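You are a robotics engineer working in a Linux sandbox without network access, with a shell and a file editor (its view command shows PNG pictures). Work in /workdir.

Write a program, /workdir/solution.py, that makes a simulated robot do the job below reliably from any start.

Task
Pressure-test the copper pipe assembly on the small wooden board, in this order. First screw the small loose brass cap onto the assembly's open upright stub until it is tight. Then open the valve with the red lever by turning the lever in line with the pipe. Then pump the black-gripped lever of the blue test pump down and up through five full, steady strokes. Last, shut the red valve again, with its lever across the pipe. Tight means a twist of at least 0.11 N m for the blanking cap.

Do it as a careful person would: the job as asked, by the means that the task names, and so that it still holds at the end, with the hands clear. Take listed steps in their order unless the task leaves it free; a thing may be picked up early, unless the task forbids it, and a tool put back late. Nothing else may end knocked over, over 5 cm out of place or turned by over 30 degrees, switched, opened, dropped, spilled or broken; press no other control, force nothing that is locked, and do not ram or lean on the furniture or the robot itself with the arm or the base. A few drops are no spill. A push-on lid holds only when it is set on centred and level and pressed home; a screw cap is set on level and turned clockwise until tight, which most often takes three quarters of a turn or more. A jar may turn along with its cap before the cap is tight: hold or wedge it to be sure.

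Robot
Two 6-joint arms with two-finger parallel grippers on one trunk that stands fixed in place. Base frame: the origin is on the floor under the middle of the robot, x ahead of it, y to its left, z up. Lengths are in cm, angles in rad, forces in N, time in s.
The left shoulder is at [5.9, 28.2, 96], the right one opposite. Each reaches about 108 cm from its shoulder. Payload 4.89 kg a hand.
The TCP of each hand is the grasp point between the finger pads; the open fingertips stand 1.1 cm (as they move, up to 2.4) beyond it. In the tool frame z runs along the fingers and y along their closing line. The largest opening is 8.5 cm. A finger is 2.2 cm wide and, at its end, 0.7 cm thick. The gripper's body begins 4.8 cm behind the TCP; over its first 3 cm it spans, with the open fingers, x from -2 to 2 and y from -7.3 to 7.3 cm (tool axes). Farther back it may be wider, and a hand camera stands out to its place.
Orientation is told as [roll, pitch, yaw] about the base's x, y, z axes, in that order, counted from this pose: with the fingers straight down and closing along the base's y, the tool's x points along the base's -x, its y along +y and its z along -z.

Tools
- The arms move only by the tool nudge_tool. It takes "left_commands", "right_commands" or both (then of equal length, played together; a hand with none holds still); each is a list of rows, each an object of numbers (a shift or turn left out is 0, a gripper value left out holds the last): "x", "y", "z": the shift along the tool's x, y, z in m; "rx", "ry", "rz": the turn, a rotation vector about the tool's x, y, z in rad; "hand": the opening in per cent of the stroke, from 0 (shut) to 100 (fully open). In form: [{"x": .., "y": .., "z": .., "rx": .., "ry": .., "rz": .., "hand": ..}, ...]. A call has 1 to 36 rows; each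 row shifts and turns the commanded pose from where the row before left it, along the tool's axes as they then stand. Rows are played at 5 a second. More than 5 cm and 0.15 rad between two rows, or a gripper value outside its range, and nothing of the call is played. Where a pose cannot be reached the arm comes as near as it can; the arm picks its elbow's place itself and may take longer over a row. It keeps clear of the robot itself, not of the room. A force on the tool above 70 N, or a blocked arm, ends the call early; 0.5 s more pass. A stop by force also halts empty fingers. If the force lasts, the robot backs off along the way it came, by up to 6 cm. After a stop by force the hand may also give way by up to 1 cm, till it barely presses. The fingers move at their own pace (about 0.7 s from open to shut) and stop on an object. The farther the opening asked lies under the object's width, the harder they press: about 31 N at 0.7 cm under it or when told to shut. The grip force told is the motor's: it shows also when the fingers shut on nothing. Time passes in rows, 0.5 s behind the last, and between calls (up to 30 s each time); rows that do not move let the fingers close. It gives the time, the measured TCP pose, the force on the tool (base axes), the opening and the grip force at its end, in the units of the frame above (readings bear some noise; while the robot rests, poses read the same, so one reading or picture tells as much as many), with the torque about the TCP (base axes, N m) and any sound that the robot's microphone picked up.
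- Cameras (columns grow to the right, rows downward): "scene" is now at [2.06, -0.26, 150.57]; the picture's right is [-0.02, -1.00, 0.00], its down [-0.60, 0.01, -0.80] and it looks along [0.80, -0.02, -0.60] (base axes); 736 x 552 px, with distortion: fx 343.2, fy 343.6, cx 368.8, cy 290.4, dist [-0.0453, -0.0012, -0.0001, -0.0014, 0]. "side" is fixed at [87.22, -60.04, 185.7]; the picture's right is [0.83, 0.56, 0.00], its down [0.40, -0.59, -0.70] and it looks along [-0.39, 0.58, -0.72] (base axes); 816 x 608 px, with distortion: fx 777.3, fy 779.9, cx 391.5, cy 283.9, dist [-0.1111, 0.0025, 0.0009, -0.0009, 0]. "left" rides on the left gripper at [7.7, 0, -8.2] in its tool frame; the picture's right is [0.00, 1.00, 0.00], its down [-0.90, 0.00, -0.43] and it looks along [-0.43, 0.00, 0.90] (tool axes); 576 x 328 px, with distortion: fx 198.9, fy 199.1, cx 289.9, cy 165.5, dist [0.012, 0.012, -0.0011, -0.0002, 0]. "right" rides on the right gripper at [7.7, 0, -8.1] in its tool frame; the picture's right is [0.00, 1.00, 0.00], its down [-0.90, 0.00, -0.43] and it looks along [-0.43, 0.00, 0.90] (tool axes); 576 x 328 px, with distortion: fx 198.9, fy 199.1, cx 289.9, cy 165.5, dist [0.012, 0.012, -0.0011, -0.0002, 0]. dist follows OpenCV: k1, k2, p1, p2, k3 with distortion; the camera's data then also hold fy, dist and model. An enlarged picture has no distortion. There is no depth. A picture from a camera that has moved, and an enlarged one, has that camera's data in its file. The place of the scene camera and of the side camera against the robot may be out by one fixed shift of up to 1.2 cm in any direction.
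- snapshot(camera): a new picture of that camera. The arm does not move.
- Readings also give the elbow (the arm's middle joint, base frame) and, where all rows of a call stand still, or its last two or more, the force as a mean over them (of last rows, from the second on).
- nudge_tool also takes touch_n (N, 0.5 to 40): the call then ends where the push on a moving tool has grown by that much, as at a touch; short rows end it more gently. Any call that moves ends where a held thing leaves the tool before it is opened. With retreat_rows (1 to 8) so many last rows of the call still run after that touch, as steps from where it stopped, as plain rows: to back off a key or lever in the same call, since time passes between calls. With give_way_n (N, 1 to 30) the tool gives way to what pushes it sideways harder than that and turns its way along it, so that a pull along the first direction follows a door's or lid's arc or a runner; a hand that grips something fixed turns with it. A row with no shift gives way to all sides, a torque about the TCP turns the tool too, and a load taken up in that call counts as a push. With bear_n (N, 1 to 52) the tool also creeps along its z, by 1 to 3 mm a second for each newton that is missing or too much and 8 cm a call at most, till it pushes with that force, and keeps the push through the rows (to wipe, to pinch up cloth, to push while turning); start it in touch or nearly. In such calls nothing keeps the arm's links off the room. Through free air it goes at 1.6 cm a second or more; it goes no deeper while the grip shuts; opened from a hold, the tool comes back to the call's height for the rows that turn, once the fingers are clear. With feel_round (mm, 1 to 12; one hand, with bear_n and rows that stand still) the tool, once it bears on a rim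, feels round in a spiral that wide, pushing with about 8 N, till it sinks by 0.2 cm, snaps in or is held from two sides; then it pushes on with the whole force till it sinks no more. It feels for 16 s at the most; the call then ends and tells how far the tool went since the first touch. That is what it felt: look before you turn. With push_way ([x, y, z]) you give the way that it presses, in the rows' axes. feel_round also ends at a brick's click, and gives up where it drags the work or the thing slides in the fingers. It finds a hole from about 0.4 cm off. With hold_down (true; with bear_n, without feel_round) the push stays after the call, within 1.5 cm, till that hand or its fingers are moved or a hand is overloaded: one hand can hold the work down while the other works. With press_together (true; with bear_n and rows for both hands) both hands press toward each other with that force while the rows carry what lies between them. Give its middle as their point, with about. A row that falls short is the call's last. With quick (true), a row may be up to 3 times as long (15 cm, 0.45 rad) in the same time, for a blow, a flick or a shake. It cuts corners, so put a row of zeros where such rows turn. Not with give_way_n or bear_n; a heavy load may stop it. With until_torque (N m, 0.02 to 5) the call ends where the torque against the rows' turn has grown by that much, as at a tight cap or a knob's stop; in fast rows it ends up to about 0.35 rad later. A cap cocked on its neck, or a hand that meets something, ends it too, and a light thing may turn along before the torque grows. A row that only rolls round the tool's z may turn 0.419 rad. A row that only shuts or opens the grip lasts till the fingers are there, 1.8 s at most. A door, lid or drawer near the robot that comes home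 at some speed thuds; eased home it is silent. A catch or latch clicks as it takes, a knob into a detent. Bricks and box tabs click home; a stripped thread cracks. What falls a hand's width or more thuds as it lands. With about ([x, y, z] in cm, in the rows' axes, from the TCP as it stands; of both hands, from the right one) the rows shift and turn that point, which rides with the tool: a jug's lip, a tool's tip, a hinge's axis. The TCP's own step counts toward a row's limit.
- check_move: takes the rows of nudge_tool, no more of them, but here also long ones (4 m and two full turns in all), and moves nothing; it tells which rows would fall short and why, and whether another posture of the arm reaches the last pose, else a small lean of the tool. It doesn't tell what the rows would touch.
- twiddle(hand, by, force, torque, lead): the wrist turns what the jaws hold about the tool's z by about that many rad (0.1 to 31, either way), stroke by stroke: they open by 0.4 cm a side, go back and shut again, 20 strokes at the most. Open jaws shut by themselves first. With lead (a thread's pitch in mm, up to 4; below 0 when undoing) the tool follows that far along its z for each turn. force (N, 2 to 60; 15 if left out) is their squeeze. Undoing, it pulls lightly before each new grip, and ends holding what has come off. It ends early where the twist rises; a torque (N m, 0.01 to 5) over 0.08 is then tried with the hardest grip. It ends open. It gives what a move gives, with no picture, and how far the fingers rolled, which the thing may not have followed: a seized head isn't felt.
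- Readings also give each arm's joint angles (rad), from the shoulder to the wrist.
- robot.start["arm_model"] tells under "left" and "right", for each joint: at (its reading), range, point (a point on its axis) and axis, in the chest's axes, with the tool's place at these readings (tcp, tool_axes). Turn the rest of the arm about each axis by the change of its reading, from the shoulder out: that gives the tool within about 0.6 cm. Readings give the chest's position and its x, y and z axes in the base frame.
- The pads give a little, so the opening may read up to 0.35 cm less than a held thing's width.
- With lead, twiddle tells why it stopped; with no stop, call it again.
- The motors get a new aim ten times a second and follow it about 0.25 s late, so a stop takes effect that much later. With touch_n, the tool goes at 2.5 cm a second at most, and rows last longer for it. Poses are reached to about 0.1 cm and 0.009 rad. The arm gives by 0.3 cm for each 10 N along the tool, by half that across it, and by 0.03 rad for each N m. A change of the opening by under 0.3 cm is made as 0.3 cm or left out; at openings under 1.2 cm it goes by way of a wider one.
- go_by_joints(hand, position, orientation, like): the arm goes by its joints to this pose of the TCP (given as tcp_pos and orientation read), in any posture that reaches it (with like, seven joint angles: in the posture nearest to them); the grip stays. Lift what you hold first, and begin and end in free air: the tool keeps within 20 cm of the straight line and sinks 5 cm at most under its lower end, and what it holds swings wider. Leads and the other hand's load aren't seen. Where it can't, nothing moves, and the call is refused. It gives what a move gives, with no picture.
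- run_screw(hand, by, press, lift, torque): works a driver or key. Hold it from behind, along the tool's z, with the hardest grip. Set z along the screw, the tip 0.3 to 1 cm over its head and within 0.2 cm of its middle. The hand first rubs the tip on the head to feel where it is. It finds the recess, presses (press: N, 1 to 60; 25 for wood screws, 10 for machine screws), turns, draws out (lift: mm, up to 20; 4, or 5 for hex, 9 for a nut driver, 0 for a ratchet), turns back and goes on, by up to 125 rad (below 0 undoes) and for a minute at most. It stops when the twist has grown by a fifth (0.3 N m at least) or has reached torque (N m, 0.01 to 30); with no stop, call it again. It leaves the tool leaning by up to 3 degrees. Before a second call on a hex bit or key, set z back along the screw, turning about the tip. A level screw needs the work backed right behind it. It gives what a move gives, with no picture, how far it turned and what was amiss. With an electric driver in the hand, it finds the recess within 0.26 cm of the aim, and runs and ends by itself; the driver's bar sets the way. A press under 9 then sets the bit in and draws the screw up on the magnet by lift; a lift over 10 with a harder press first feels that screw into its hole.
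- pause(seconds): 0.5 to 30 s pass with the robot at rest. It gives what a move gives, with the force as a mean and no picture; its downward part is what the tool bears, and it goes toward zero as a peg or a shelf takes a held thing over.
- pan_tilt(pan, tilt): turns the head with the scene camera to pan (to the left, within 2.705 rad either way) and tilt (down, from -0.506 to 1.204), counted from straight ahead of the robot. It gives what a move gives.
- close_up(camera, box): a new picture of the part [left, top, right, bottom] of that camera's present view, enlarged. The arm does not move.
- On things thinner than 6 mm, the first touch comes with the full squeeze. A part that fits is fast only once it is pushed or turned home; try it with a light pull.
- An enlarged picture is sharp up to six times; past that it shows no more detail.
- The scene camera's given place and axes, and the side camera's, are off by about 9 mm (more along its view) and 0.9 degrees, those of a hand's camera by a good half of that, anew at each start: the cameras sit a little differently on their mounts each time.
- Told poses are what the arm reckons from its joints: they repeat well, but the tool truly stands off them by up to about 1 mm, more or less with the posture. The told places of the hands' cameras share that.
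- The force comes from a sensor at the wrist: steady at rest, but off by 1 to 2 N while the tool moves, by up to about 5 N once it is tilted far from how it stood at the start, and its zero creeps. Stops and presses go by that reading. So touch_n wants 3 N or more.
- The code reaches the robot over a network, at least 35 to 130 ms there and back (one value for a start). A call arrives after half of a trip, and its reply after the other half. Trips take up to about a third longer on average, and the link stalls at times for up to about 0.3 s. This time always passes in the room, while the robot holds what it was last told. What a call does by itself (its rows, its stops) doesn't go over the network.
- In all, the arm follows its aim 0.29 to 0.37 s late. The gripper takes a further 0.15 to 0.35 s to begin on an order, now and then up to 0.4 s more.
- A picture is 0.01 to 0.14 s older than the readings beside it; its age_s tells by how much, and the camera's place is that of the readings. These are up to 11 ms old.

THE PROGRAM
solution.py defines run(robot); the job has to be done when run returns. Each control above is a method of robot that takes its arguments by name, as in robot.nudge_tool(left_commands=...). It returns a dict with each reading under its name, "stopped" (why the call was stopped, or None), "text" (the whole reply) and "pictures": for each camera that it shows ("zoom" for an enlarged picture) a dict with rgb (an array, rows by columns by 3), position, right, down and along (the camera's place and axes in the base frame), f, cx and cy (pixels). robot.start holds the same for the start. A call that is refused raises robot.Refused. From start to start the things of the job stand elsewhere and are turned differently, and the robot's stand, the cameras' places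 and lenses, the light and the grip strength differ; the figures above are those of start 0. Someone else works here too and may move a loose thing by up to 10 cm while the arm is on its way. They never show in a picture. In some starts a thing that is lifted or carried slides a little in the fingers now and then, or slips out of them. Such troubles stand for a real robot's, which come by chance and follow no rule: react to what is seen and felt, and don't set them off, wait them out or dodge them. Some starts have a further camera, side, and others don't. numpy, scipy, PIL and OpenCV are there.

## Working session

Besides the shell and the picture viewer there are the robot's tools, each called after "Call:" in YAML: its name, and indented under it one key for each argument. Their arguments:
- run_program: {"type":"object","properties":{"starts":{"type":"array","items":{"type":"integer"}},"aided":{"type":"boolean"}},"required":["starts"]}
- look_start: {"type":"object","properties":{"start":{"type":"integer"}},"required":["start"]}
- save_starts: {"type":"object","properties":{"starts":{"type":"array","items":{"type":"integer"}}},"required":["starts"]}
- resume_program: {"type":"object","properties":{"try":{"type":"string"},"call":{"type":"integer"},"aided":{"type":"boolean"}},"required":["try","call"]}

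Start 0 reads:
clock: 0.0
left_tcp_pos: [51.31, 28.17, 122.92]
left_orientation: [0.0, 0.0, 0.0]
left_ft_force: [0.0, 0.0, 0.0]
left_ft_torque: [0.0, 0.0, 0.0]
left_gripper_width: 8.53
left_finger_force: 0.0
left_joint angles: [0.009, -0.066, 0.0, 1.412, 1.346, 1.571, 0.009]
left_elbow: [3.2, 41.31, 138.4]
right_tcp_pos: [33.97, -18.6, 147.58]
right_orientation: [0.0, 0.002, -0.002]
right_ft_force: [0.0, 0.0, 0.0]
right_ft_torque: [0.0, 0.0, 0.0]
right_gripper_width: 8.53
right_finger_force: 0.0
right_joint angles: [0.321, 0.084, 0.0, 0.466, 0.546, 1.571, 0.321]
right_elbow: [9.09, -40.19, 138.4]
chest position: [0.01, 0.0, 96.0]
chest axes: [[1.0, -0.0004, 0.0], [0.0004, 1.0, 0.0], [0.0, 0.0, 1.0]]
head pan, tilt: [-0.024, 0.648]
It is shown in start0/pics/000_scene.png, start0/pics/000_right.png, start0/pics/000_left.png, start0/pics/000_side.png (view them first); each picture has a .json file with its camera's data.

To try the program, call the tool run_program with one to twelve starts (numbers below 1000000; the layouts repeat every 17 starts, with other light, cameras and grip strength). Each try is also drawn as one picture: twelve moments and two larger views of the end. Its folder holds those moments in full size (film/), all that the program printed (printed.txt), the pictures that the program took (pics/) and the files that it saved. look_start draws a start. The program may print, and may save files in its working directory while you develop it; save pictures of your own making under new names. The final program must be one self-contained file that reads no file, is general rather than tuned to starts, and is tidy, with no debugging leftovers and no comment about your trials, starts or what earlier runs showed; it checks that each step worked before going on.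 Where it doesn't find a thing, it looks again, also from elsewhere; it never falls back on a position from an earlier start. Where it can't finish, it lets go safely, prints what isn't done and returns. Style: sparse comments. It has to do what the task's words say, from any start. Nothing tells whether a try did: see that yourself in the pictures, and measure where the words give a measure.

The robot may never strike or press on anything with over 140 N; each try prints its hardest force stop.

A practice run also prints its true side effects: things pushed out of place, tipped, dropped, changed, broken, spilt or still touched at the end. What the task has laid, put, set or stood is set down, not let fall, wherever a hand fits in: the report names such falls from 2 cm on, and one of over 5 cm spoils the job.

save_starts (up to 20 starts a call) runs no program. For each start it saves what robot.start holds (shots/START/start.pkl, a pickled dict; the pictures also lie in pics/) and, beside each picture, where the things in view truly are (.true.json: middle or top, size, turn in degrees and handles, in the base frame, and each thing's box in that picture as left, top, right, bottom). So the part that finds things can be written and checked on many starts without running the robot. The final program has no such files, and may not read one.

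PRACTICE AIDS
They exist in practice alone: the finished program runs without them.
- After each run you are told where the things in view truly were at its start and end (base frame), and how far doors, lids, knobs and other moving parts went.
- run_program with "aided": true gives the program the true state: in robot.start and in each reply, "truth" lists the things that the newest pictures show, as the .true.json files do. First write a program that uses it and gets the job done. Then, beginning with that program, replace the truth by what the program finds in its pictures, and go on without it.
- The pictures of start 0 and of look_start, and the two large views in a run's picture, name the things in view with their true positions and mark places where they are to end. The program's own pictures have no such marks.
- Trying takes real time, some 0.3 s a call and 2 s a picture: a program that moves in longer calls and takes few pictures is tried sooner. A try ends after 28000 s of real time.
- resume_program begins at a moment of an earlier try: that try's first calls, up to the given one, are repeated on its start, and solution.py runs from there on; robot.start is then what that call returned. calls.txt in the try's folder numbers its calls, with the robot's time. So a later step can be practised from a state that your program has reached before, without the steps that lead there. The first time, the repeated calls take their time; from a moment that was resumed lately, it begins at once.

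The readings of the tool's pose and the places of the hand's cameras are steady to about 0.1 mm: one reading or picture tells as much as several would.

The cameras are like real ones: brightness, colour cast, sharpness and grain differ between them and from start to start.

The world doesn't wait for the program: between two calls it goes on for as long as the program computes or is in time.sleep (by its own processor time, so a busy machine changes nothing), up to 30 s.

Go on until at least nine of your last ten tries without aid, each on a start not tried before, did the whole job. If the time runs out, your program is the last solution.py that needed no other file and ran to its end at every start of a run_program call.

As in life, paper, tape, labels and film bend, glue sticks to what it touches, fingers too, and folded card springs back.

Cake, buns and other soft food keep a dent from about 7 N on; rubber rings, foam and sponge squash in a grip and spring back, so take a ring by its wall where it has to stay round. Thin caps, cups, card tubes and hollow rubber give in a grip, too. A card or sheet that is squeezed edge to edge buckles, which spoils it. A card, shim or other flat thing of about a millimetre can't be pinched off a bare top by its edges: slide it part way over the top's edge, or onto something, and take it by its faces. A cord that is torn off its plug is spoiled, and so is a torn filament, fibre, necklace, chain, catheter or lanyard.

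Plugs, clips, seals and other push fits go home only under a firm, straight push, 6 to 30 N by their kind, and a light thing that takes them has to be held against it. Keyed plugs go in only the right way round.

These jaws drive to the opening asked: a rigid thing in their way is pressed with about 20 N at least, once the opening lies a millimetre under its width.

```bash
cd /workdir; ls -laR . | head -60; cat start0/pics/*.json; nproc; python3 -c "import sys; print(sys.version)"; pip list 2>/dev/null
```

```text
.:
total 16
drwxr-xr-x  4 agent agent 4096 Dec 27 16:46 .
drwxr-xr-x 22 root  root  4096 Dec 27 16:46 ..
drwxr-xr-x  2 agent agent 4096 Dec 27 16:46 pics
drwxr-xr-x  3 agent agent 4096 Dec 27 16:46 start0

./pics:
total 8
drwxr-xr-x 2 agent agent 4096 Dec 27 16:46 .
drwxr-xr-x 4 agent agent 4096 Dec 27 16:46 ..

./start0:
total 12
drwxr-xr-x 3 agent agent 4096 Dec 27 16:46 .
drwxr-xr-x 4 agent agent 4096 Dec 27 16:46 ..
drwxr-xr-x 2 agent agent 4096 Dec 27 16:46 pics

./start0/pics:
total 1644
drwxr-xr-x 2 agent agent   4096 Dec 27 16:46 .
drwxr-xr-x 3 agent agent   4096 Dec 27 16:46 ..
-rw-r--r-- 1 agent agent    269 Jan  1  1970 000_left.json
-rw-r--r-- 1 agent agent 272826 Jan  1  1970 000_left.png
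-rw-r--r-- 1 agent agent    273 Jan  1  1970 000_right.json
-rw-r--r-- 1 agent agent 283793 Jan  1  1970 000_right.png
-rw-r--r-- 1 agent agent    276 Jan  1  1970 000_scene.json
-rw-r--r-- 1 agent agent 487045 Jan  1  1970 000_scene.png
-rw-r--r-- 1 agent agent    274 Jan  1  1970 000_side.json
-rw-r--r-- 1 agent agent 608575 Jan  1  1970 000_side.png
{"position": [43.53, 28.1, 131.1], "right": [-0.0007, 1.0, -0.001], "down": [0.9029, 0.0011, 0.4299], "along": [0.4299, -0.0005, -0.9029], "f": 198.9, "cx": 289.9, "cy": 165.5, "fy": 199.1, "dist": [0.012, 0.012, -0.0011, -0.0002, 0], "model": "radial", "age_s": 0.034}{"position": [26.42, -18.59, 155.74], "right": [0.0004, 1.0, -0.0008], "down": [0.9035, -0.0001, 0.4286], "along": [0.4286, -0.0008, -0.9035], "f": 198.9, "cx": 289.9, "cy": 165.5, "fy": 199.1, "dist": [0.012, 0.012, -0.0011, -0.0002, 0], "model": "radial", "age_s": 0.023}{"position": [2.06, -0.26, 150.57], "right": [-0.0245, -0.9997, 0.0], "down": [-0.603, 0.0148, -0.7976], "along": [0.7973, -0.0195, -0.6032], "f": 343.2, "cx": 368.8, "cy": 290.4, "fy": 343.6, "dist": [-0.0453, -0.0012, -0.0001, -0.0014, 0], "model": "radial", "age_s": 0.017}{"position": [87.22, -60.04, 185.7], "right": [0.8275, 0.5614, 0.0], "down": [0.4033, -0.5945, -0.6957], "along": [-0.3906, 0.5757, -0.7184], "f": 777.3, "cx": 391.5, "cy": 283.9, "fy": 779.9, "dist": [-0.1111, 0.0025, 0.0009, -0.0009, 0], "model": "radial", "age_s": 0.039}2
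3.13.15 (main, Aug  5 2026, 12:25:43) [GCC 15.3.0]
```

View /workdir/start0/pics/000_scene.png

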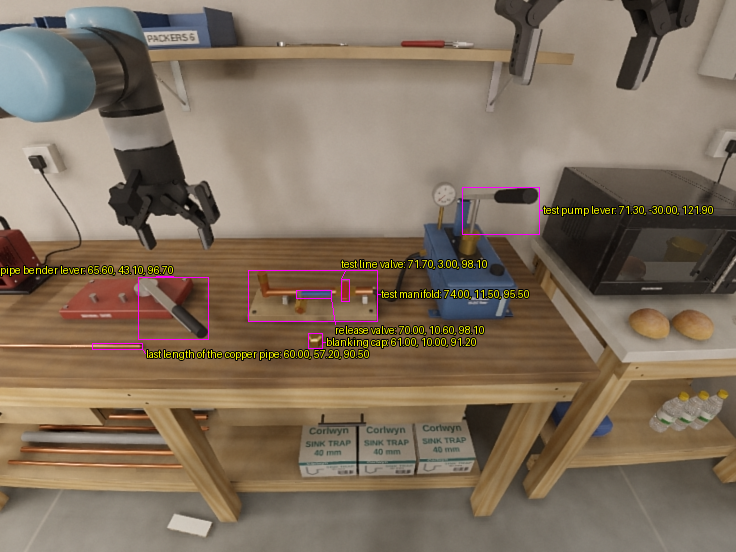

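View /workdir/start0/pics/000_side.png

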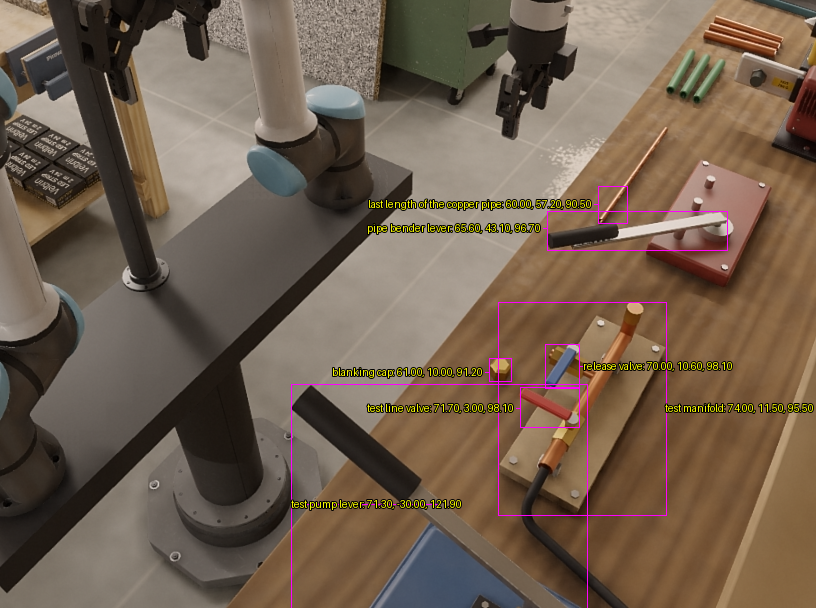

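View /workdir/start0/pics/000_left.png

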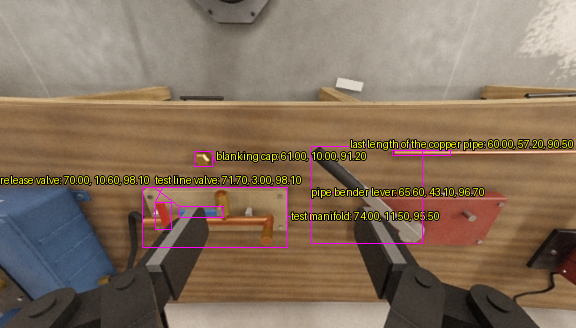

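View /workdir/start0/pics/000_right.png

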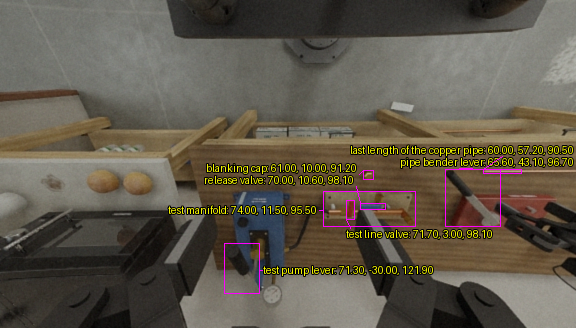

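Call:
save_starts:
  starts: [0,1,2,3,4,5,6,7,8,9,10,11,12,13,14,15,16]

```text
shots/0: start.pkl, pics/000_scene.true.json, pics/000_right.true.json, pics/000_left.true.json, pics/000_side.true.json
shots/1: start.pkl, pics/000_scene.true.json, pics/000_right.true.json, pics/000_left.true.json, pics/000_side.true.json
shots/2: start.pkl, pics/000_scene.true.json, pics/000_right.true.json, pics/000_left.true.json, pics/000_side.true.json
shots/3: start.pkl, pics/000_scene.true.json, pics/000_right.true.json, pics/000_left.true.json, pics/000_side.true.json
shots/4: start.pkl, pics/000_scene.true.json, pics/000_right.true.json, pics/000_left.true.json, pics/000_side.true.json
shots/5: start.pkl, pics/000_scene.true.json, pics/000_right.true.json, pics/000_left.true.json, pics/000_side.true.json
shots/6: start.pkl, pics/000_scene.true.json, pics/000_right.true.json, pics/000_left.true.json, pics/000_side.true.json
shots/7: start.pkl, pics/000_scene.true.json, pics/000_right.true.json, pics/000_left.true.json, pics/000_side.true.json
shots/8: start.pkl, pics/000_scene.true.json, pics/000_right.true.json, pics/000_left.true.json, pics/000_side.true.json
shots/9: start.pkl, pics/000_scene.true.json, pics/000_right.true.json, pics/000_left.true.json, pics/000_side.true.json
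shots/10: start.pkl, pics/000_scene.true.json, pics/000_right.true.json, pics/000_left.true.json, pics/000_side.true.json
shots/11: start.pkl, pics/000_scene.true.json, pics/000_right.true.json, pics/000_left.true.json, pics/000_side.true.json
shots/12: start.pkl, pics/000_scene.true.json, pics/000_right.true.json, pics/000_left.true.json, pics/000_side.true.json
shots/13: start.pkl, pics/000_scene.true.json, pics/000_right.true.json, pics/000_left.true.json, pics/000_side.true.json
shots/14: start.pkl, pics/000_scene.true.json, pics/000_right.true.json, pics/000_left.true.json, pics/000_side.true.json
shots/15: start.pkl, pics/000_scene.true.json, pics/000_right.true.json, pics/000_left.true.json, pics/000_side.true.json
shots/16: start.pkl, pics/000_scene.true.json, pics/000_right.true.json, pics/000_left.true.json, pics/000_side.true.json
```

```bash
cd /workdir; ls shots/0 shots/0/pics; cat shots/0/pics/000_scene.true.json; echo; python3 -c "
import pickle,pprint
s=pickle.load(open('shots/0/start.pkl','rb'))
for k,v in s.items():
    if k=='pictures':
        for c,p in v.items(): print(c,{a:(b if a!='rgb' else b.shape) for a,b in p.items()})
    else: print(k,':',end=' '); pprint.pprint(v,width=200)
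"; python3 -c "import numpy,scipy,cv2,PIL;print(numpy.__version__,scipy.__version__,cv2.__version__,PIL.__version__)"; python3 -c "import matplotlib"; free -g
```

```text
shots/0:
pics
start.pkl

shots/0/pics:
000_left.json
000_left.png
000_left.true.json
000_right.json
000_right.png
000_right.true.json
000_scene.json
000_scene.png
000_scene.true.json
000_side.json
000_side.png
000_side.true.json
{"time_s": 0.0, "things": [{"name": "test manifold", "centre": [74.0, 11.5, 95.5], "size": [33.0, 14.0, 11.0], "yaw": -90.0, "tilt": 0, "foot_top_z": [90.0, 101.0], "box": [248, 270, 377, 321]}, {"name": "test line valve", "centre": [71.7, 3.0, 98.1], "handles": [[69.5, 3.0, 98.2]], "moves": "turns", "axis": [0.0, 0.0, 1.0], "pivot": [75.0, 3.0, 97.4], "now": 0.0, "shut_open": [0.0, 90.0], "box": [341, 279, 349, 301]}, {"name": "test pump lever", "centre": [71.3, -30.0, 121.9], "handles": [[63.5, -30.0, 125.5]], "moves": "turns", "axis": [0.0, -1.0, 0.0], "pivot": [93.0, -30.0, 113.6], "now": -0.0, "shut_open": [0.0, 30.0], "box": [462, 187, 539, 234]}, {"name": "pipe bender lever", "centre": [65.6, 43.1, 96.7], "handles": [[61.0, 38.0, 97.5]], "moves": "turns", "axis": [0.0, 0.0, 1.0], "pivot": [79.0, 58.0, 96.0], "now": 0.0, "shut_open": [0.0, 130.0], "box": [138, 277, 208, 339]}, {"name": "release valve", "centre": [70.0, 10.6, 98.1], "handles": [[70.0, 8.5, 98.2]], "moves": "turns", "axis": [0.0, 0.0, 1.0], "pivot": [70.0, 14.0, 97.4], "now": 0.0, "shut_open": [0.0, 90.0], "box": [296, 290, 331, 298]}, {"name": "blanking cap", "centre": [61.0, 10.0, 91.2], "size": [2.8, 3.2, 2.4], "yaw": 180.0, "tilt": 0, "foot_top_z": [90.0, 92.4], "box": [308, 333, 322, 348]}, {"name": "last length of the copper pipe", "centre": [60.0, 57.2, 90.5], "moves": "turns", "axis": [0.0, 0.0, 1.0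], "pivot": [60.0, 63.0, 90.6], "now": -0.0, "shut_open": [0.0, 45.0], "box": [92, 343, 142, 349]}]}
stopped : None
text : ('clock: 0.0\n'
 'left_tcp_pos: [51.31, 28.17, 122.92]\n'
 'left_orientation: [0.0, 0.0, 0.0]\n'
 'left_ft_force: [0.0, 0.0, 0.0]\n'
 'left_ft_torque: [0.0, 0.0, 0.0]\n'
 'left_gripper_width: 8.53\n'
 'left_finger_force: 0.0\n'
 'left_joint angles: [0.009, -0.066, 0.0, 1.412, 1.346, 1.571, 0.009]\n'
 'left_elbow: [3.2, 41.31, 138.4]\n'
 'right_tcp_pos: [33.97, -18.6, 147.58]\n'
 'right_orientation: [0.0, 0.002, -0.002]\n'
 'right_ft_force: [0.0, 0.0, 0.0]\n'
 'right_ft_torque: [0.0, 0.0, 0.0]\n'
 'right_gripper_width: 8.53\n'
 'right_finger_force: 0.0\n'
 'right_joint angles: [0.321, 0.084, 0.0, 0.466, 0.546, 1.571, 0.321]\n'
 'right_elbow: [9.09, -40.19, 138.4]\n'
 'chest position: [0.01, 0.0, 96.0]\n'
 'chest axes: [[1.0, -0.0004, 0.0], [0.0004, 1.0, 0.0], [0.0, 0.0, 1.0]]\n'
 'head pan, tilt: [-0.024, 0.648]')
clock : 0.0
left_tcp_pos : [51.31, 28.17, 122.92]
left_orientation : [0.0, 0.0, 0.0]
left_ft_force : [0.0, 0.0, 0.0]
left_ft_torque : [0.0, 0.0, 0.0]
left_gripper_width : 8.53
left_finger_force : 0.0
left_joint angles : [0.009, -0.066, 0.0, 1.412, 1.346, 1.571, 0.009]
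left_elbow : [3.2, 41.31, 138.4]
right_tcp_pos : [33.97, -18.6, 147.58]
right_orientation : [0.0, 0.002, -0.002]
right_ft_force : [0.0, 0.0, 0.0]
right_ft_torque : [0.0, 0.0, 0.0]
right_gripper_width : 8.53
right_finger_force : 0.0
right_joint angles : [0.321, 0.084, 0.0, 0.466, 0.546, 1.571, 0.321]
right_elbow : [9.09, -40.19, 138.4]
chest position : [0.01, 0.0, 96.0]
chest axes : [[1.0, -0.0004, 0.0], [0.0004, 1.0, 0.0], [0.0, 0.0, 1.0]]
head pan, tilt : [-0.024, 0.648]
scene {'position': array([  2.06,  -0.26, 150.57]), 'right': array([-0.0245, -0.9997,  0.    ]), 'down': array([-0.603 ,  0.0148, -0.7976]), 'along': array([ 0.7973, -0.0195, -0.6032]), 'f': 343.2, 'cx': 368.8, 'cy': 290.4, 'fy': 343.6, 'dist': array([-0.0453, -0.0012, -0.0001, -0.0014,  0.    ]), 'model': 'radial', 'age_s': 0.017, 'rgb': (552, 736, 3)}
right {'position': array([ 26.42, -18.59, 155.74]), 'right': array([ 4.e-04,  1.e+00, -8.e-04]), 'down': array([ 9.035e-01, -1.000e-04,  4.286e-01]), 'along': array([ 4.286e-01, -8.000e-04, -9.035e-01]), 'f': 198.9, 'cx': 289.9, 'cy': 165.5, 'fy': 199.1, 'dist': array([ 0.012 ,  0.012 , -0.0011, -0.0002,  0.    ]), 'model': 'radial', 'age_s': 0.023, 'rgb': (328, 576, 3)}
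left {'position': array([ 43.53,  28.1 , 131.1 ]), 'right': array([-7.e-04,  1.e+00, -1.e-03]), 'down': array([0.9029, 0.0011, 0.4299]), 'along': array([ 4.299e-01, -5.000e-04, -9.029e-01]), 'f': 198.9, 'cx': 289.9, 'cy': 165.5, 'fy': 199.1, 'dist': array([ 0.012 ,  0.012 , -0.0011, -0.0002,  0.    ]), 'model': 'radial', 'age_s': 0.034, 'rgb': (328, 576, 3)}
side {'position': array([ 87.22, -60.04, 185.7 ]), 'right': array([0.8275, 0.5614, 0.    ]), 'down': array([ 0.4033, -0.5945, -0.6957]), 'along': array([-0.3906,  0.5757, -0.7184]), 'f': 777.3, 'cx': 391.5, 'cy': 283.9, 'fy': 779.9, 'dist': array([-0.1111,  0.0025,  0.0009, -0.0009,  0.    ]), 'model': 'radial', 'age_s': 0.039, 'rgb': (608, 816, 3)}
arm_model : {'left': {'at': [0.00855, -0.0658, 0.0, 1.41215, 1.346, 1.57045, 0.0089],
          'axis': [[0.0, 0.0, -1.0], [0.0086, 1.0, 0.0], [0.0, 0.0, 0.0], [0.0086, 1.0, 0.0], [-0.0086, -1.0, 0.0], [1.0, -0.0086, -0.0002], [0.0002, 0.0003, 1.0]],
          'point': [[6.0, 42.0, 0.0], [5.88, 28.2, 0.0], [5.88, 28.2, 0.0], [3.2, 41.32, 42.41], [41.41, 41.0, 51.14], [41.3, 28.3, 51.14], [51.3, 28.21, 41.13]],
          'range': [[-2.96706, 2.96706], [-1.65806, 1.95477], [0.0, 0.0], [0.03491, 2.86234], [-1.15192, 4.76475], [-2.96706, 2.96706], [-3.05433, 3.05433]],
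          'slides': [False, False, False, False, False, False, False],
          'tcp': [51.3, 28.2, 26.93],
          'tool_axes': [[-1.0, -0.0002, 0.0002], [-0.0002, 1.0, -0.0003], [-0.0002, -0.0003, -1.0]]},
 'right': {'at': [0.32027, 0.08325, 0.0, 0.4653, 0.54716, 1.57027, 0.32097],
           'axis': [[0.0, 0.0, 1.0], [-0.3149, 0.9491, 0.0], [0.0, 0.0, 0.0], [-0.3149, 0.9491, 0.0], [0.3149, -0.9491, 0.0], [-0.9491, -0.3149, 0.0016], [-0.0016, -0.0001, -1.0]],
           'point': [[6.0, -42.0, 0.0], [1.66, -28.9, 0.0], [1.66, -28.9, 0.0], [9.14, -40.22, 42.35], [28.54, -33.78, 75.8], [24.55, -21.73, 75.8], [34.02, -18.58, 65.78]],
           'range': [[-2.96706, 2.96706], [-1.65806, 1.95477], [0.0, 0.0], [0.03491, 2.86234], [-1.15192, 4.76475], [-2.96706, 2.96706], [-3.05433, 3.05433]],
           'slides': [False, False, False, False, False, False, False],
           'tcp': [34.0, -18.58, 51.58],
           'tool_axes': [[-1.0, 0.0006, 0.0016], [0.0006, 1.0, -0.0001], [-0.0016, -0.0001, -1.0]]}}
2.3.5 1.16.1 4.12.0 12.3.0
               total        used        free      shared  buff/cache   available
Mem:               3           0           3           0           0           3
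Swap:              0           0           0Traceback (most recent call last):
  File "<string>", line 1, in <module>
    import matplotlib
ModuleNotFoundError: No module named 'matplotlib'
```

```bash
cd /workdir; cat > summ.py <<'E'
import pickle,json,glob,sys
import numpy as np
for i in (map(int,sys.argv[1:]) if len(sys.argv)>1 else range(17)):
    s=pickle.load(open(f'shots/{i}/start.pkl','rb'))
    T={}
    for f in glob.glob(f'shots/{i}/pics/*.true.json'):
        for t in json.load(open(f))['things']: T[t['name']]=t
    print('==',i,list(s['pictures']),s['left_tcp_pos'],s['left_orientation'],s['right_tcp_pos'],s['right_orientation'],s['head pan, tilt'],s['chest position'],s['chest axes'][0])
    for n,t in T.items():
        print('   ',n,{k:v for k,v in t.items() if k not in('name','box','moves','tilt')})
E
python3 summ.py
python3 - <<'E'
import pickle,cv2,numpy as np
ims=[]
for i in range(17):
    s=pickle.load(open(f'/workdir/shots/{i}/start.pkl','rb'))
    im=s['pictures']['scene']['rgb'][:,:,::-1].copy()
    cv2.putText(im,str(i),(10,30),0,1,(0,255,255),2)
    ims.append(im)
ims.append(np.zeros_like(ims[0]))
for k in range(3):
    a=ims[6*k:6*k+6]
    cv2.imwrite(f'/workdir/pics/m{k}.png',np.vstack([np.hstack(a[:3]),np.hstack(a[3:])]))
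E
```

```text
== 0 ['scene', 'right', 'left', 'side'] [51.31, 28.17, 122.92] [0.0, 0.0, 0.0] [33.97, -18.6, 147.58] [0.0, 0.002, -0.002] [-0.024, 0.648] [0.01, 0.0, 96.0] [1.0, -0.0004, 0.0]
    test manifold {'centre': [74.0, 11.5, 95.5], 'size': [33.0, 14.0, 11.0], 'yaw': -90.0, 'foot_top_z': [90.0, 101.0]}
    test line valve {'centre': [71.7, 3.0, 98.1], 'handles': [[69.5, 3.0, 98.2]], 'axis': [0.0, 0.0, 1.0], 'pivot': [75.0, 3.0, 97.4], 'now': 0.0, 'shut_open': [0.0, 90.0]}
    test pump lever {'centre': [71.3, -30.0, 121.9], 'handles': [[63.5, -30.0, 125.5]], 'axis': [0.0, -1.0, 0.0], 'pivot': [93.0, -30.0, 113.6], 'now': -0.0, 'shut_open': [0.0, 30.0]}
    pipe bender lever {'centre': [65.6, 43.1, 96.7], 'handles': [[61.0, 38.0, 97.5]], 'axis': [0.0, 0.0, 1.0], 'pivot': [79.0, 58.0, 96.0], 'now': 0.0, 'shut_open': [0.0, 130.0]}
    release valve {'centre': [70.0, 10.6, 98.1], 'handles': [[70.0, 8.5, 98.2]], 'axis': [0.0, 0.0, 1.0], 'pivot': [70.0, 14.0, 97.4], 'now': 0.0, 'shut_open': [0.0, 90.0]}
    blanking cap {'centre': [61.0, 10.0, 91.2], 'size': [2.8, 3.2, 2.4], 'yaw': 180.0, 'foot_top_z': [90.0, 92.4]}
    last length of the copper pipe {'centre': [60.0, 57.2, 90.5], 'axis': [0.0, 0.0, 1.0], 'pivot': [60.0, 63.0, 90.6], 'now': -0.0, 'shut_open': [0.0, 45.0]}
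== 1 ['scene', 'right', 'left', 'side'] [51.26, 28.22, 122.94] [-0.002, 0.0, 0.0] [33.42, -19.77, 147.61] [0.002, 0.0, -0.002] [-0.096, 0.414] [0.01, 0.01, 96.0] [1.0, -0.0004, 0.0]
    test manifold {'centre': [79.0, 6.5, 95.5], 'size': [33.0, 14.0, 11.0], 'yaw': -90.0, 'foot_top_z': [90.0, 101.0]}
    test line valve {'centre': [76.7, -2.0, 98.1], 'handles': [[74.5, -2.0, 98.2]], 'axis': [0.0, 0.0, 1.0], 'pivot': [80.0, -2.0, 97.4], 'now': 0.0, 'shut_open': [0.0, 90.0]}
    test pump lever {'centre': [76.3, -35.0, 121.9], 'handles': [[68.5, -35.0, 125.5]], 'axis': [0.0, -1.0, 0.0], 'pivot': [98.0, -35.0, 113.6], 'now': -0.0, 'shut_open': [0.0, 30.0]}
    pipe bender lever {'centre': [70.6, 38.1, 96.7], 'handles': [[66.0, 33.0, 97.5]], 'axis': [0.0, 0.0, 1.0], 'pivot': [84.0, 53.0, 96.0], 'now': 0.0, 'shut_open': [0.0, 130.0]}
    release valve {'centre': [75.0, 5.6, 98.1], 'handles': [[75.0, 3.5, 98.2]], 'axis': [0.0, 0.0, 1.0], 'pivot': [75.0, 9.0, 97.4], 'now': 0.0, 'shut_open': [0.0, 90.0]}
    blanking cap {'centre': [66.0, 5.0, 91.2], 'size': [2.8, 3.2, 2.4], 'yaw': 180.0, 'foot_top_z': [90.0, 92.4]}
== 2 ['scene', 'right', 'left', 'side'] [36.84, 12.12, 147.51] [-0.001, -0.002, 0.0] [32.2, -21.75, 147.57] [0.0, 0.002, 0.0] [-0.229, 0.414] [-0.0, -0.01, 95.99] [1.0, -0.0004, 0.0]
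    test manifold {'centre': [74.0, 6.5, 95.5], 'size': [33.0, 14.0, 11.0], 'yaw': -90.0, 'foot_top_z': [90.0, 101.0]}
    test line valve {'centre': [71.7, -2.0, 98.1], 'handles': [[69.5, -2.0, 98.2]], 'axis': [0.0, 0.0, 1.0], 'pivot': [75.0, -2.0, 97.4], 'now': 0.0, 'shut_open': [0.0, 90.0]}
    test pump lever {'centre': [71.3, -35.0, 121.9], 'handles': [[63.5, -35.0, 125.5]], 'axis': [0.0, -1.0, 0.0], 'pivot': [93.0, -35.0, 113.6], 'now': -0.0, 'shut_open': [0.0, 30.0]}
== 3 ['scene', 'right', 'left', 'side'] [51.25, 28.18, 122.95] [0.0, 0.0, 0.0] [34.19, -18.28, 147.61] [0.0, 0.0, -0.002] [-0.122, 0.522] [0.01, -0.02, 96.0] [1.0, -0.0004, 0.0]
    test manifold {'centre': [79.0, 6.5, 95.5], 'size': [33.0, 14.0, 11.0], 'yaw': -90.0, 'foot_top_z': [90.0, 101.0]}
    test line valve {'centre': [76.7, -2.0, 98.1], 'handles': [[74.5, -2.0, 98.2]], 'axis': [0.0, 0.0, 1.0], 'pivot': [80.0, -2.0, 97.4], 'now': 0.0, 'shut_open': [0.0, 90.0]}
    test pump lever {'centre': [76.3, -35.0, 121.9], 'handles': [[68.5, -35.0, 125.5]], 'axis': [0.0, -1.0, 0.0], 'pivot': [98.0, -35.0, 113.6], 'now': -0.0, 'shut_open': [0.0, 30.0]}
    pipe bender lever {'centre': [70.6, 38.1, 96.7], 'handles': [[66.0, 33.0, 97.5]], 'axis': [0.0, 0.0, 1.0], 'pivot': [84.0, 53.0, 96.0], 'now': 0.0, 'shut_open': [0.0, 130.0]}
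    release valve {'centre': [75.0, 5.6, 98.1], 'handles': [[75.0, 3.5, 98.2]], 'axis': [0.0, 0.0, 1.0], 'pivot': [75.0, 9.0, 97.4], 'now': 0.0, 'shut_open': [0.0, 90.0]}
    blanking cap {'centre': [66.0, 5.0, 91.2], 'size': [2.8, 3.2, 2.4], 'yaw': 180.0, 'foot_top_z': [90.0, 92.4]}
== 4 ['scene', 'right', 'left', 'side'] [33.93, 18.88, 147.61] [0.0, 0.0, -0.002] [34.94, -16.85, 147.6] [0.0, 0.0, 0.0] [0.106, 0.417] [-0.0, -0.0, 96.01] [1.0, -0.0004, 0.0]
    test manifold {'centre': [79.0, 16.5, 95.5], 'size': [33.0, 14.0, 11.0], 'yaw': -90.0, 'foot_top_z': [90.0, 101.0]}
    test line valve {'centre': [76.7, 8.0, 98.1], 'handles': [[74.5, 8.0, 98.2]], 'axis': [0.0, 0.0, 1.0], 'pivot': [80.0, 8.0, 97.4], 'now': 0.0, 'shut_open': [0.0, 90.0]}
    test pump lever {'centre': [76.3, -25.0, 121.9], 'handles': [[68.5, -25.0, 125.5]], 'axis': [0.0, -1.0, 0.0], 'pivot': [98.0, -25.0, 113.6], 'now': -0.0, 'shut_open': [0.0, 30.0]}
== 5 ['scene', 'right', 'left', 'side'] [36.39, 13.44, 147.6] [0.0, 0.002, 0.0] [36.05, -14.36, 147.61] [0.0, 0.0, -0.002] [-0.04, 0.482] [-0.02, 0.01, 95.99] [1.0, -0.0004, 0.0]
    test manifold {'centre': [74.0, 11.5, 95.5], 'size': [33.0, 14.0, 11.0], 'yaw': -90.0, 'foot_top_z': [90.0, 101.0]}
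    test line valve {'centre': [71.7, 3.0, 98.1], 'handles': [[69.5, 3.0, 98.2]], 'axis': [0.0, 0.0, 1.0], 'pivot': [75.0, 3.0, 97.4], 'now': 0.0, 'shut_open': [0.0, 90.0]}
    test pump lever {'centre': [71.3, -30.0, 121.9], 'handles': [[63.5, -30.0, 125.5]], 'axis': [0.0, -1.0, 0.0], 'pivot': [93.0, -30.0, 113.6], 'now': -0.0, 'shut_open': [0.0, 30.0]}
== 6 ['scene', 'right', 'left', 'side'] [35.81, 15.0, 147.64] [0.0, 0.0, 0.0] [34.31, -18.1, 147.63] [0.0, 0.0, -0.001] [-0.049, 0.414] [-0.0, -0.0, 96.0] [1.0, -0.0004, 0.0]
    test manifold {'centre': [74.0, 11.5, 95.5], 'size': [33.0, 14.0, 11.0], 'yaw': -90.0, 'foot_top_z': [90.0, 101.0]}
    test line valve {'centre': [71.7, 3.0, 98.1], 'handles': [[69.5, 3.0, 98.2]], 'axis': [0.0, 0.0, 1.0], 'pivot': [75.0, 3.0, 97.4], 'now': 0.0, 'shut_open': [0.0, 90.0]}
    test pump lever {'centre': [71.3, -30.0, 121.9], 'handles': [[63.5, -30.0, 125.5]], 'axis': [0.0, -1.0, 0.0], 'pivot': [93.0, -30.0, 113.6], 'now': -0.0, 'shut_open': [0.0, 30.0]}
== 7 ['scene', 'right', 'left', 'side'] [35.05, 16.68, 147.6] [0.0, 0.0, 0.0] [35.77, -15.07, 147.6] [0.0, 0.0, 0.0] [-0.185, 0.607] [-0.01, 0.01, 95.99] [1.0, 0.0, 0.0]
    test manifold {'centre': [74.0, 11.5, 95.5], 'size': [33.0, 14.0, 11.0], 'yaw': -90.0, 'foot_top_z': [90.0, 101.0]}
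    test line valve {'centre': [71.7, 3.0, 98.1], 'handles': [[69.5, 3.0, 98.2]], 'axis': [0.0, 0.0, 1.0], 'pivot': [75.0, 3.0, 97.4], 'now': 0.0, 'shut_open': [0.0, 90.0]}
    test pump lever {'centre': [71.3, -30.0, 121.9], 'handles': [[63.5, -30.0, 125.5]], 'axis': [0.0, -1.0, 0.0], 'pivot': [93.0, -30.0, 113.6], 'now': -0.0, 'shut_open': [0.0, 30.0]}
== 8 ['scene', 'right', 'left', 'side'] [51.29, 28.18, 122.96] [0.0, 0.0, 0.0] [33.51, -19.48, 147.66] [0.002, -0.004, 0.002] [-0.084, 0.442] [0.02, 0.02, 96.01] [1.0, 0.0, 0.0]
    test manifold {'centre': [79.0, 6.5, 95.5], 'size': [33.0, 14.0, 11.0], 'yaw': -90.0, 'foot_top_z': [90.0, 101.0]}
    test line valve {'centre': [76.7, -2.0, 98.1], 'handles': [[74.5, -2.0, 98.2]], 'axis': [0.0, 0.0, 1.0], 'pivot': [80.0, -2.0, 97.4], 'now': 0.0, 'shut_open': [0.0, 90.0]}
    test pump lever {'centre': [76.3, -35.0, 121.9], 'handles': [[68.5, -35.0, 125.5]], 'axis': [0.0, -1.0, 0.0], 'pivot': [98.0, -35.0, 113.6], 'now': -0.0, 'shut_open': [0.0, 30.0]}
    pipe bender lever {'centre': [70.6, 38.1, 96.7], 'handles': [[66.0, 33.0, 97.5]], 'axis': [0.0, 0.0, 1.0], 'pivot': [84.0, 53.0, 96.0], 'now': 0.0, 'shut_open': [0.0, 130.0]}
    release valve {'centre': [75.0, 5.7, 98.1], 'handles': [[75.0, 3.5, 98.2]], 'axis': [0.0, 0.0, 1.0], 'pivot': [75.0, 9.0, 97.4], 'now': 0.0, 'shut_open': [0.0, 90.0]}
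    last length of the copper pipe {'centre': [65.0, 50.0, 90.5], 'axis': [0.0, 0.0, 1.0], 'pivot': [65.0, 55.8, 90.6], 'now': -0.0, 'shut_open': [0.0, 45.0]}
    blanking cap {'centre': [66.0, 5.0, 91.2], 'size': [2.8, 3.2, 2.4], 'yaw': -180.0, 'foot_top_z': [90.0, 92.4]}
== 9 ['scene', 'right', 'left', 'side'] [35.16, 16.41, 147.61] [0.0, 0.0, -0.002] [34.26, -18.3, 147.6] [0.0, 0.0, -0.002] [-0.03, 0.417] [0.0, -0.01, 96.0] [1.0, -0.0004, 0.0]
    test manifold {'centre': [74.0, 11.5, 95.5], 'size': [33.0, 14.0, 11.0], 'yaw': -90.0, 'foot_top_z': [90.0, 101.0]}
    test line valve {'centre': [71.7, 3.0, 98.1], 'handles': [[69.5, 3.0, 98.2]], 'axis': [0.0, 0.0, 1.0], 'pivot': [75.0, 3.0, 97.4], 'now': 0.0, 'shut_open': [0.0, 90.0]}
    test pump lever {'centre': [71.3, -30.0, 121.9], 'handles': [[63.5, -30.0, 125.5]], 'axis': [0.0, -1.0, 0.0], 'pivot': [93.0, -30.0, 113.6], 'now': -0.0, 'shut_open': [0.0, 30.0]}
== 10 ['scene', 'right', 'left', 'side'] [36.76, 12.57, 147.59] [0.0, -0.002, -0.002] [34.2, -18.42, 147.55] [-0.002, 0.002, -0.002] [-0.119, 0.532] [0.0, 0.0, 96.0] [1.0, -0.0004, 0.0]
    test manifold {'centre': [74.0, 11.5, 95.5], 'size': [33.0, 14.0, 11.0], 'yaw': -90.0, 'foot_top_z': [90.0, 101.0]}
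    test line valve {'centre': [71.7, 3.0, 98.1], 'handles': [[69.5, 3.0, 98.2]], 'axis': [0.0, 0.0, 1.0], 'pivot': [75.0, 3.0, 97.4], 'now': 0.0, 'shut_open': [0.0, 90.0]}
    test pump lever {'centre': [71.3, -30.0, 121.9], 'handles': [[63.5, -30.0, 125.5]], 'axis': [0.0, -1.0, 0.0], 'pivot': [93.0, -30.0, 113.6], 'now': -0.0, 'shut_open': [0.0, 30.0]}
== 11 ['scene', 'right', 'left', 'side'] [35.26, 16.29, 147.6] [0.0, 0.0, 0.0] [35.95, -14.64, 147.61] [0.0, 0.0, -0.002] [-0.182, 0.543] [-0.01, 0.01, 96.01] [1.0, -0.0004, 0.0]
    test manifold {'centre': [79.0, 11.5, 95.5], 'size': [33.0, 14.0, 11.0], 'yaw': -90.0, 'foot_top_z': [90.0, 101.0]}
    test line valve {'centre': [76.7, 3.0, 98.1], 'handles': [[74.5, 3.0, 98.2]], 'axis': [0.0, 0.0, 1.0], 'pivot': [80.0, 3.0, 97.4], 'now': 0.0, 'shut_open': [0.0, 90.0]}
    test pump lever {'centre': [76.3, -30.0, 121.9], 'handles': [[68.5, -30.0, 125.5]], 'axis': [0.0, -1.0, 0.0], 'pivot': [98.0, -30.0, 113.6], 'now': -0.0, 'shut_open': [0.0, 30.0]}
== 12 ['scene', 'right', 'left', 'side'] [36.09, 14.35, 147.62] [0.0, 0.0, 0.0] [34.54, -17.69, 147.59] [0.0, 0.0, 0.0] [-0.183, 0.349] [0.0, -0.0, 96.0] [1.0, -0.0004, 0.0]
    test manifold {'centre': [74.0, 16.5, 95.5], 'size': [33.0, 14.0, 11.0], 'yaw': -90.0, 'foot_top_z': [90.0, 101.0]}
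    test line valve {'centre': [71.7, 8.0, 98.1], 'handles': [[69.5, 8.0, 98.2]], 'axis': [0.0, 0.0, 1.0], 'pivot': [75.0, 8.0, 97.4], 'now': 0.0, 'shut_open': [0.0, 90.0]}
    test pump lever {'centre': [71.3, -25.0, 121.9], 'handles': [[63.5, -25.0, 125.5]], 'axis': [0.0, -1.0, 0.0], 'pivot': [93.0, -25.0, 113.6], 'now': -0.0, 'shut_open': [0.0, 30.0]}
== 13 ['scene', 'right', 'left', 'side'] [35.25, 16.13, 147.64] [0.0, 0.0, -0.002] [36.41, -13.36, 147.61] [0.0, 0.0, 0.0] [-0.19, 0.49] [-0.0, 0.01, 95.99] [1.0, -0.0004, 0.0]
    test manifold {'centre': [74.0, 11.5, 95.5], 'size': [33.0, 14.0, 11.0], 'yaw': -90.0, 'foot_top_z': [90.0, 101.0]}
    test line valve {'centre': [71.7, 3.0, 98.1], 'handles': [[69.5, 3.0, 98.2]], 'axis': [0.0, 0.0, 1.0], 'pivot': [75.0, 3.0, 97.4], 'now': 0.0, 'shut_open': [0.0, 90.0]}
    test pump lever {'centre': [71.3, -30.0, 121.9], 'handles': [[63.5, -30.0, 125.5]], 'axis': [0.0, -1.0, 0.0], 'pivot': [93.0, -30.0, 113.6], 'now': -0.0, 'shut_open': [0.0, 30.0]}
== 14 ['scene', 'right', 'left', 'side'] [51.31, 28.19, 122.96] [0.0, 0.0, 0.0] [35.05, -16.72, 147.62] [0.0, 0.0, -0.002] [-0.201, 0.393] [0.01, -0.01, 96.03] [1.0, -0.0004, 0.0]
    test manifold {'centre': [74.0, 6.5, 95.5], 'size': [33.0, 14.0, 11.0], 'yaw': -90.0, 'foot_top_z': [90.0, 101.0]}
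    test line valve {'centre': [71.7, -2.0, 98.1], 'handles': [[69.5, -2.0, 98.2]], 'axis': [0.0, 0.0, 1.0], 'pivot': [75.0, -2.0, 97.4], 'now': 0.0, 'shut_open': [0.0, 90.0]}
    test pump lever {'centre': [71.3, -35.0, 121.9], 'handles': [[63.5, -35.0, 125.5]], 'axis': [0.0, -1.0, 0.0], 'pivot': [93.0, -35.0, 113.6], 'now': -0.0, 'shut_open': [0.0, 30.0]}
    pipe bender lever {'centre': [65.6, 38.1, 96.7], 'handles': [[61.0, 33.0, 97.5]], 'axis': [0.0, 0.0, 1.0], 'pivot': [79.0, 53.0, 96.0], 'now': 0.0, 'shut_open': [0.0, 130.0]}
    release valve {'centre': [70.0, 5.6, 98.1], 'handles': [[70.0, 3.5, 98.2]], 'axis': [0.0, 0.0, 1.0], 'pivot': [70.0, 9.0, 97.4], 'now': 0.0, 'shut_open': [0.0, 90.0]}
    blanking cap {'centre': [61.0, 5.0, 91.2], 'size': [2.8, 3.2, 2.4], 'yaw': 180.0, 'foot_top_z': [90.0, 92.4]}
== 15 ['scene', 'right', 'left', 'side'] [36.69, 12.8, 147.57] [0.0, 0.0, 0.0] [32.28, -21.47, 147.64] [0.0, -0.002, 0.0] [-0.272, 0.476] [-0.01, 0.0, 96.0] [1.0, -0.0004, 0.0]
    test manifold {'centre': [74.0, 6.5, 95.5], 'size': [33.0, 14.0, 11.0], 'yaw': -90.0, 'foot_top_z': [90.0, 101.0]}
    test line valve {'centre': [71.7, -2.0, 98.1], 'handles': [[69.5, -2.0, 98.2]], 'axis': [0.0, 0.0, 1.0], 'pivot': [75.0, -2.0, 97.4], 'now': 0.0, 'shut_open': [0.0, 90.0]}
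    test pump lever {'centre': [71.3, -35.0, 121.9], 'handles': [[63.5, -35.0, 125.5]], 'axis': [0.0, -1.0, 0.0], 'pivot': [93.0, -35.0, 113.6], 'now': -0.0, 'shut_open': [0.0, 30.0]}
== 16 ['scene', 'right', 'left', 'side'] [36.54, 13.01, 147.61] [0.0, 0.0, 0.0] [33.5, -19.63, 147.64] [0.0, -0.002, -0.002] [-0.068, 0.6] [0.01, 0.01, 95.99] [1.0, -0.0004, 0.0]
    test manifold {'centre': [74.0, 11.5, 95.5], 'size': [33.0, 14.0, 11.0], 'yaw': -90.0, 'foot_top_z': [90.0, 101.0]}
    test line valve {'centre': [71.7, 3.0, 98.1], 'handles': [[69.5, 3.0, 98.2]], 'axis': [0.0, 0.0, 1.0], 'pivot': [75.0, 3.0, 97.4], 'now': 0.0, 'shut_open': [0.0, 90.0]}
    test pump lever {'centre': [71.3, -30.0, 121.9], 'handles': [[63.5, -30.0, 125.5]], 'axis': [0.0, -1.0, 0.0], 'pivot': [93.0, -30.0, 113.6], 'now': -0.0, 'shut_open': [0.0, 30.0]}
```

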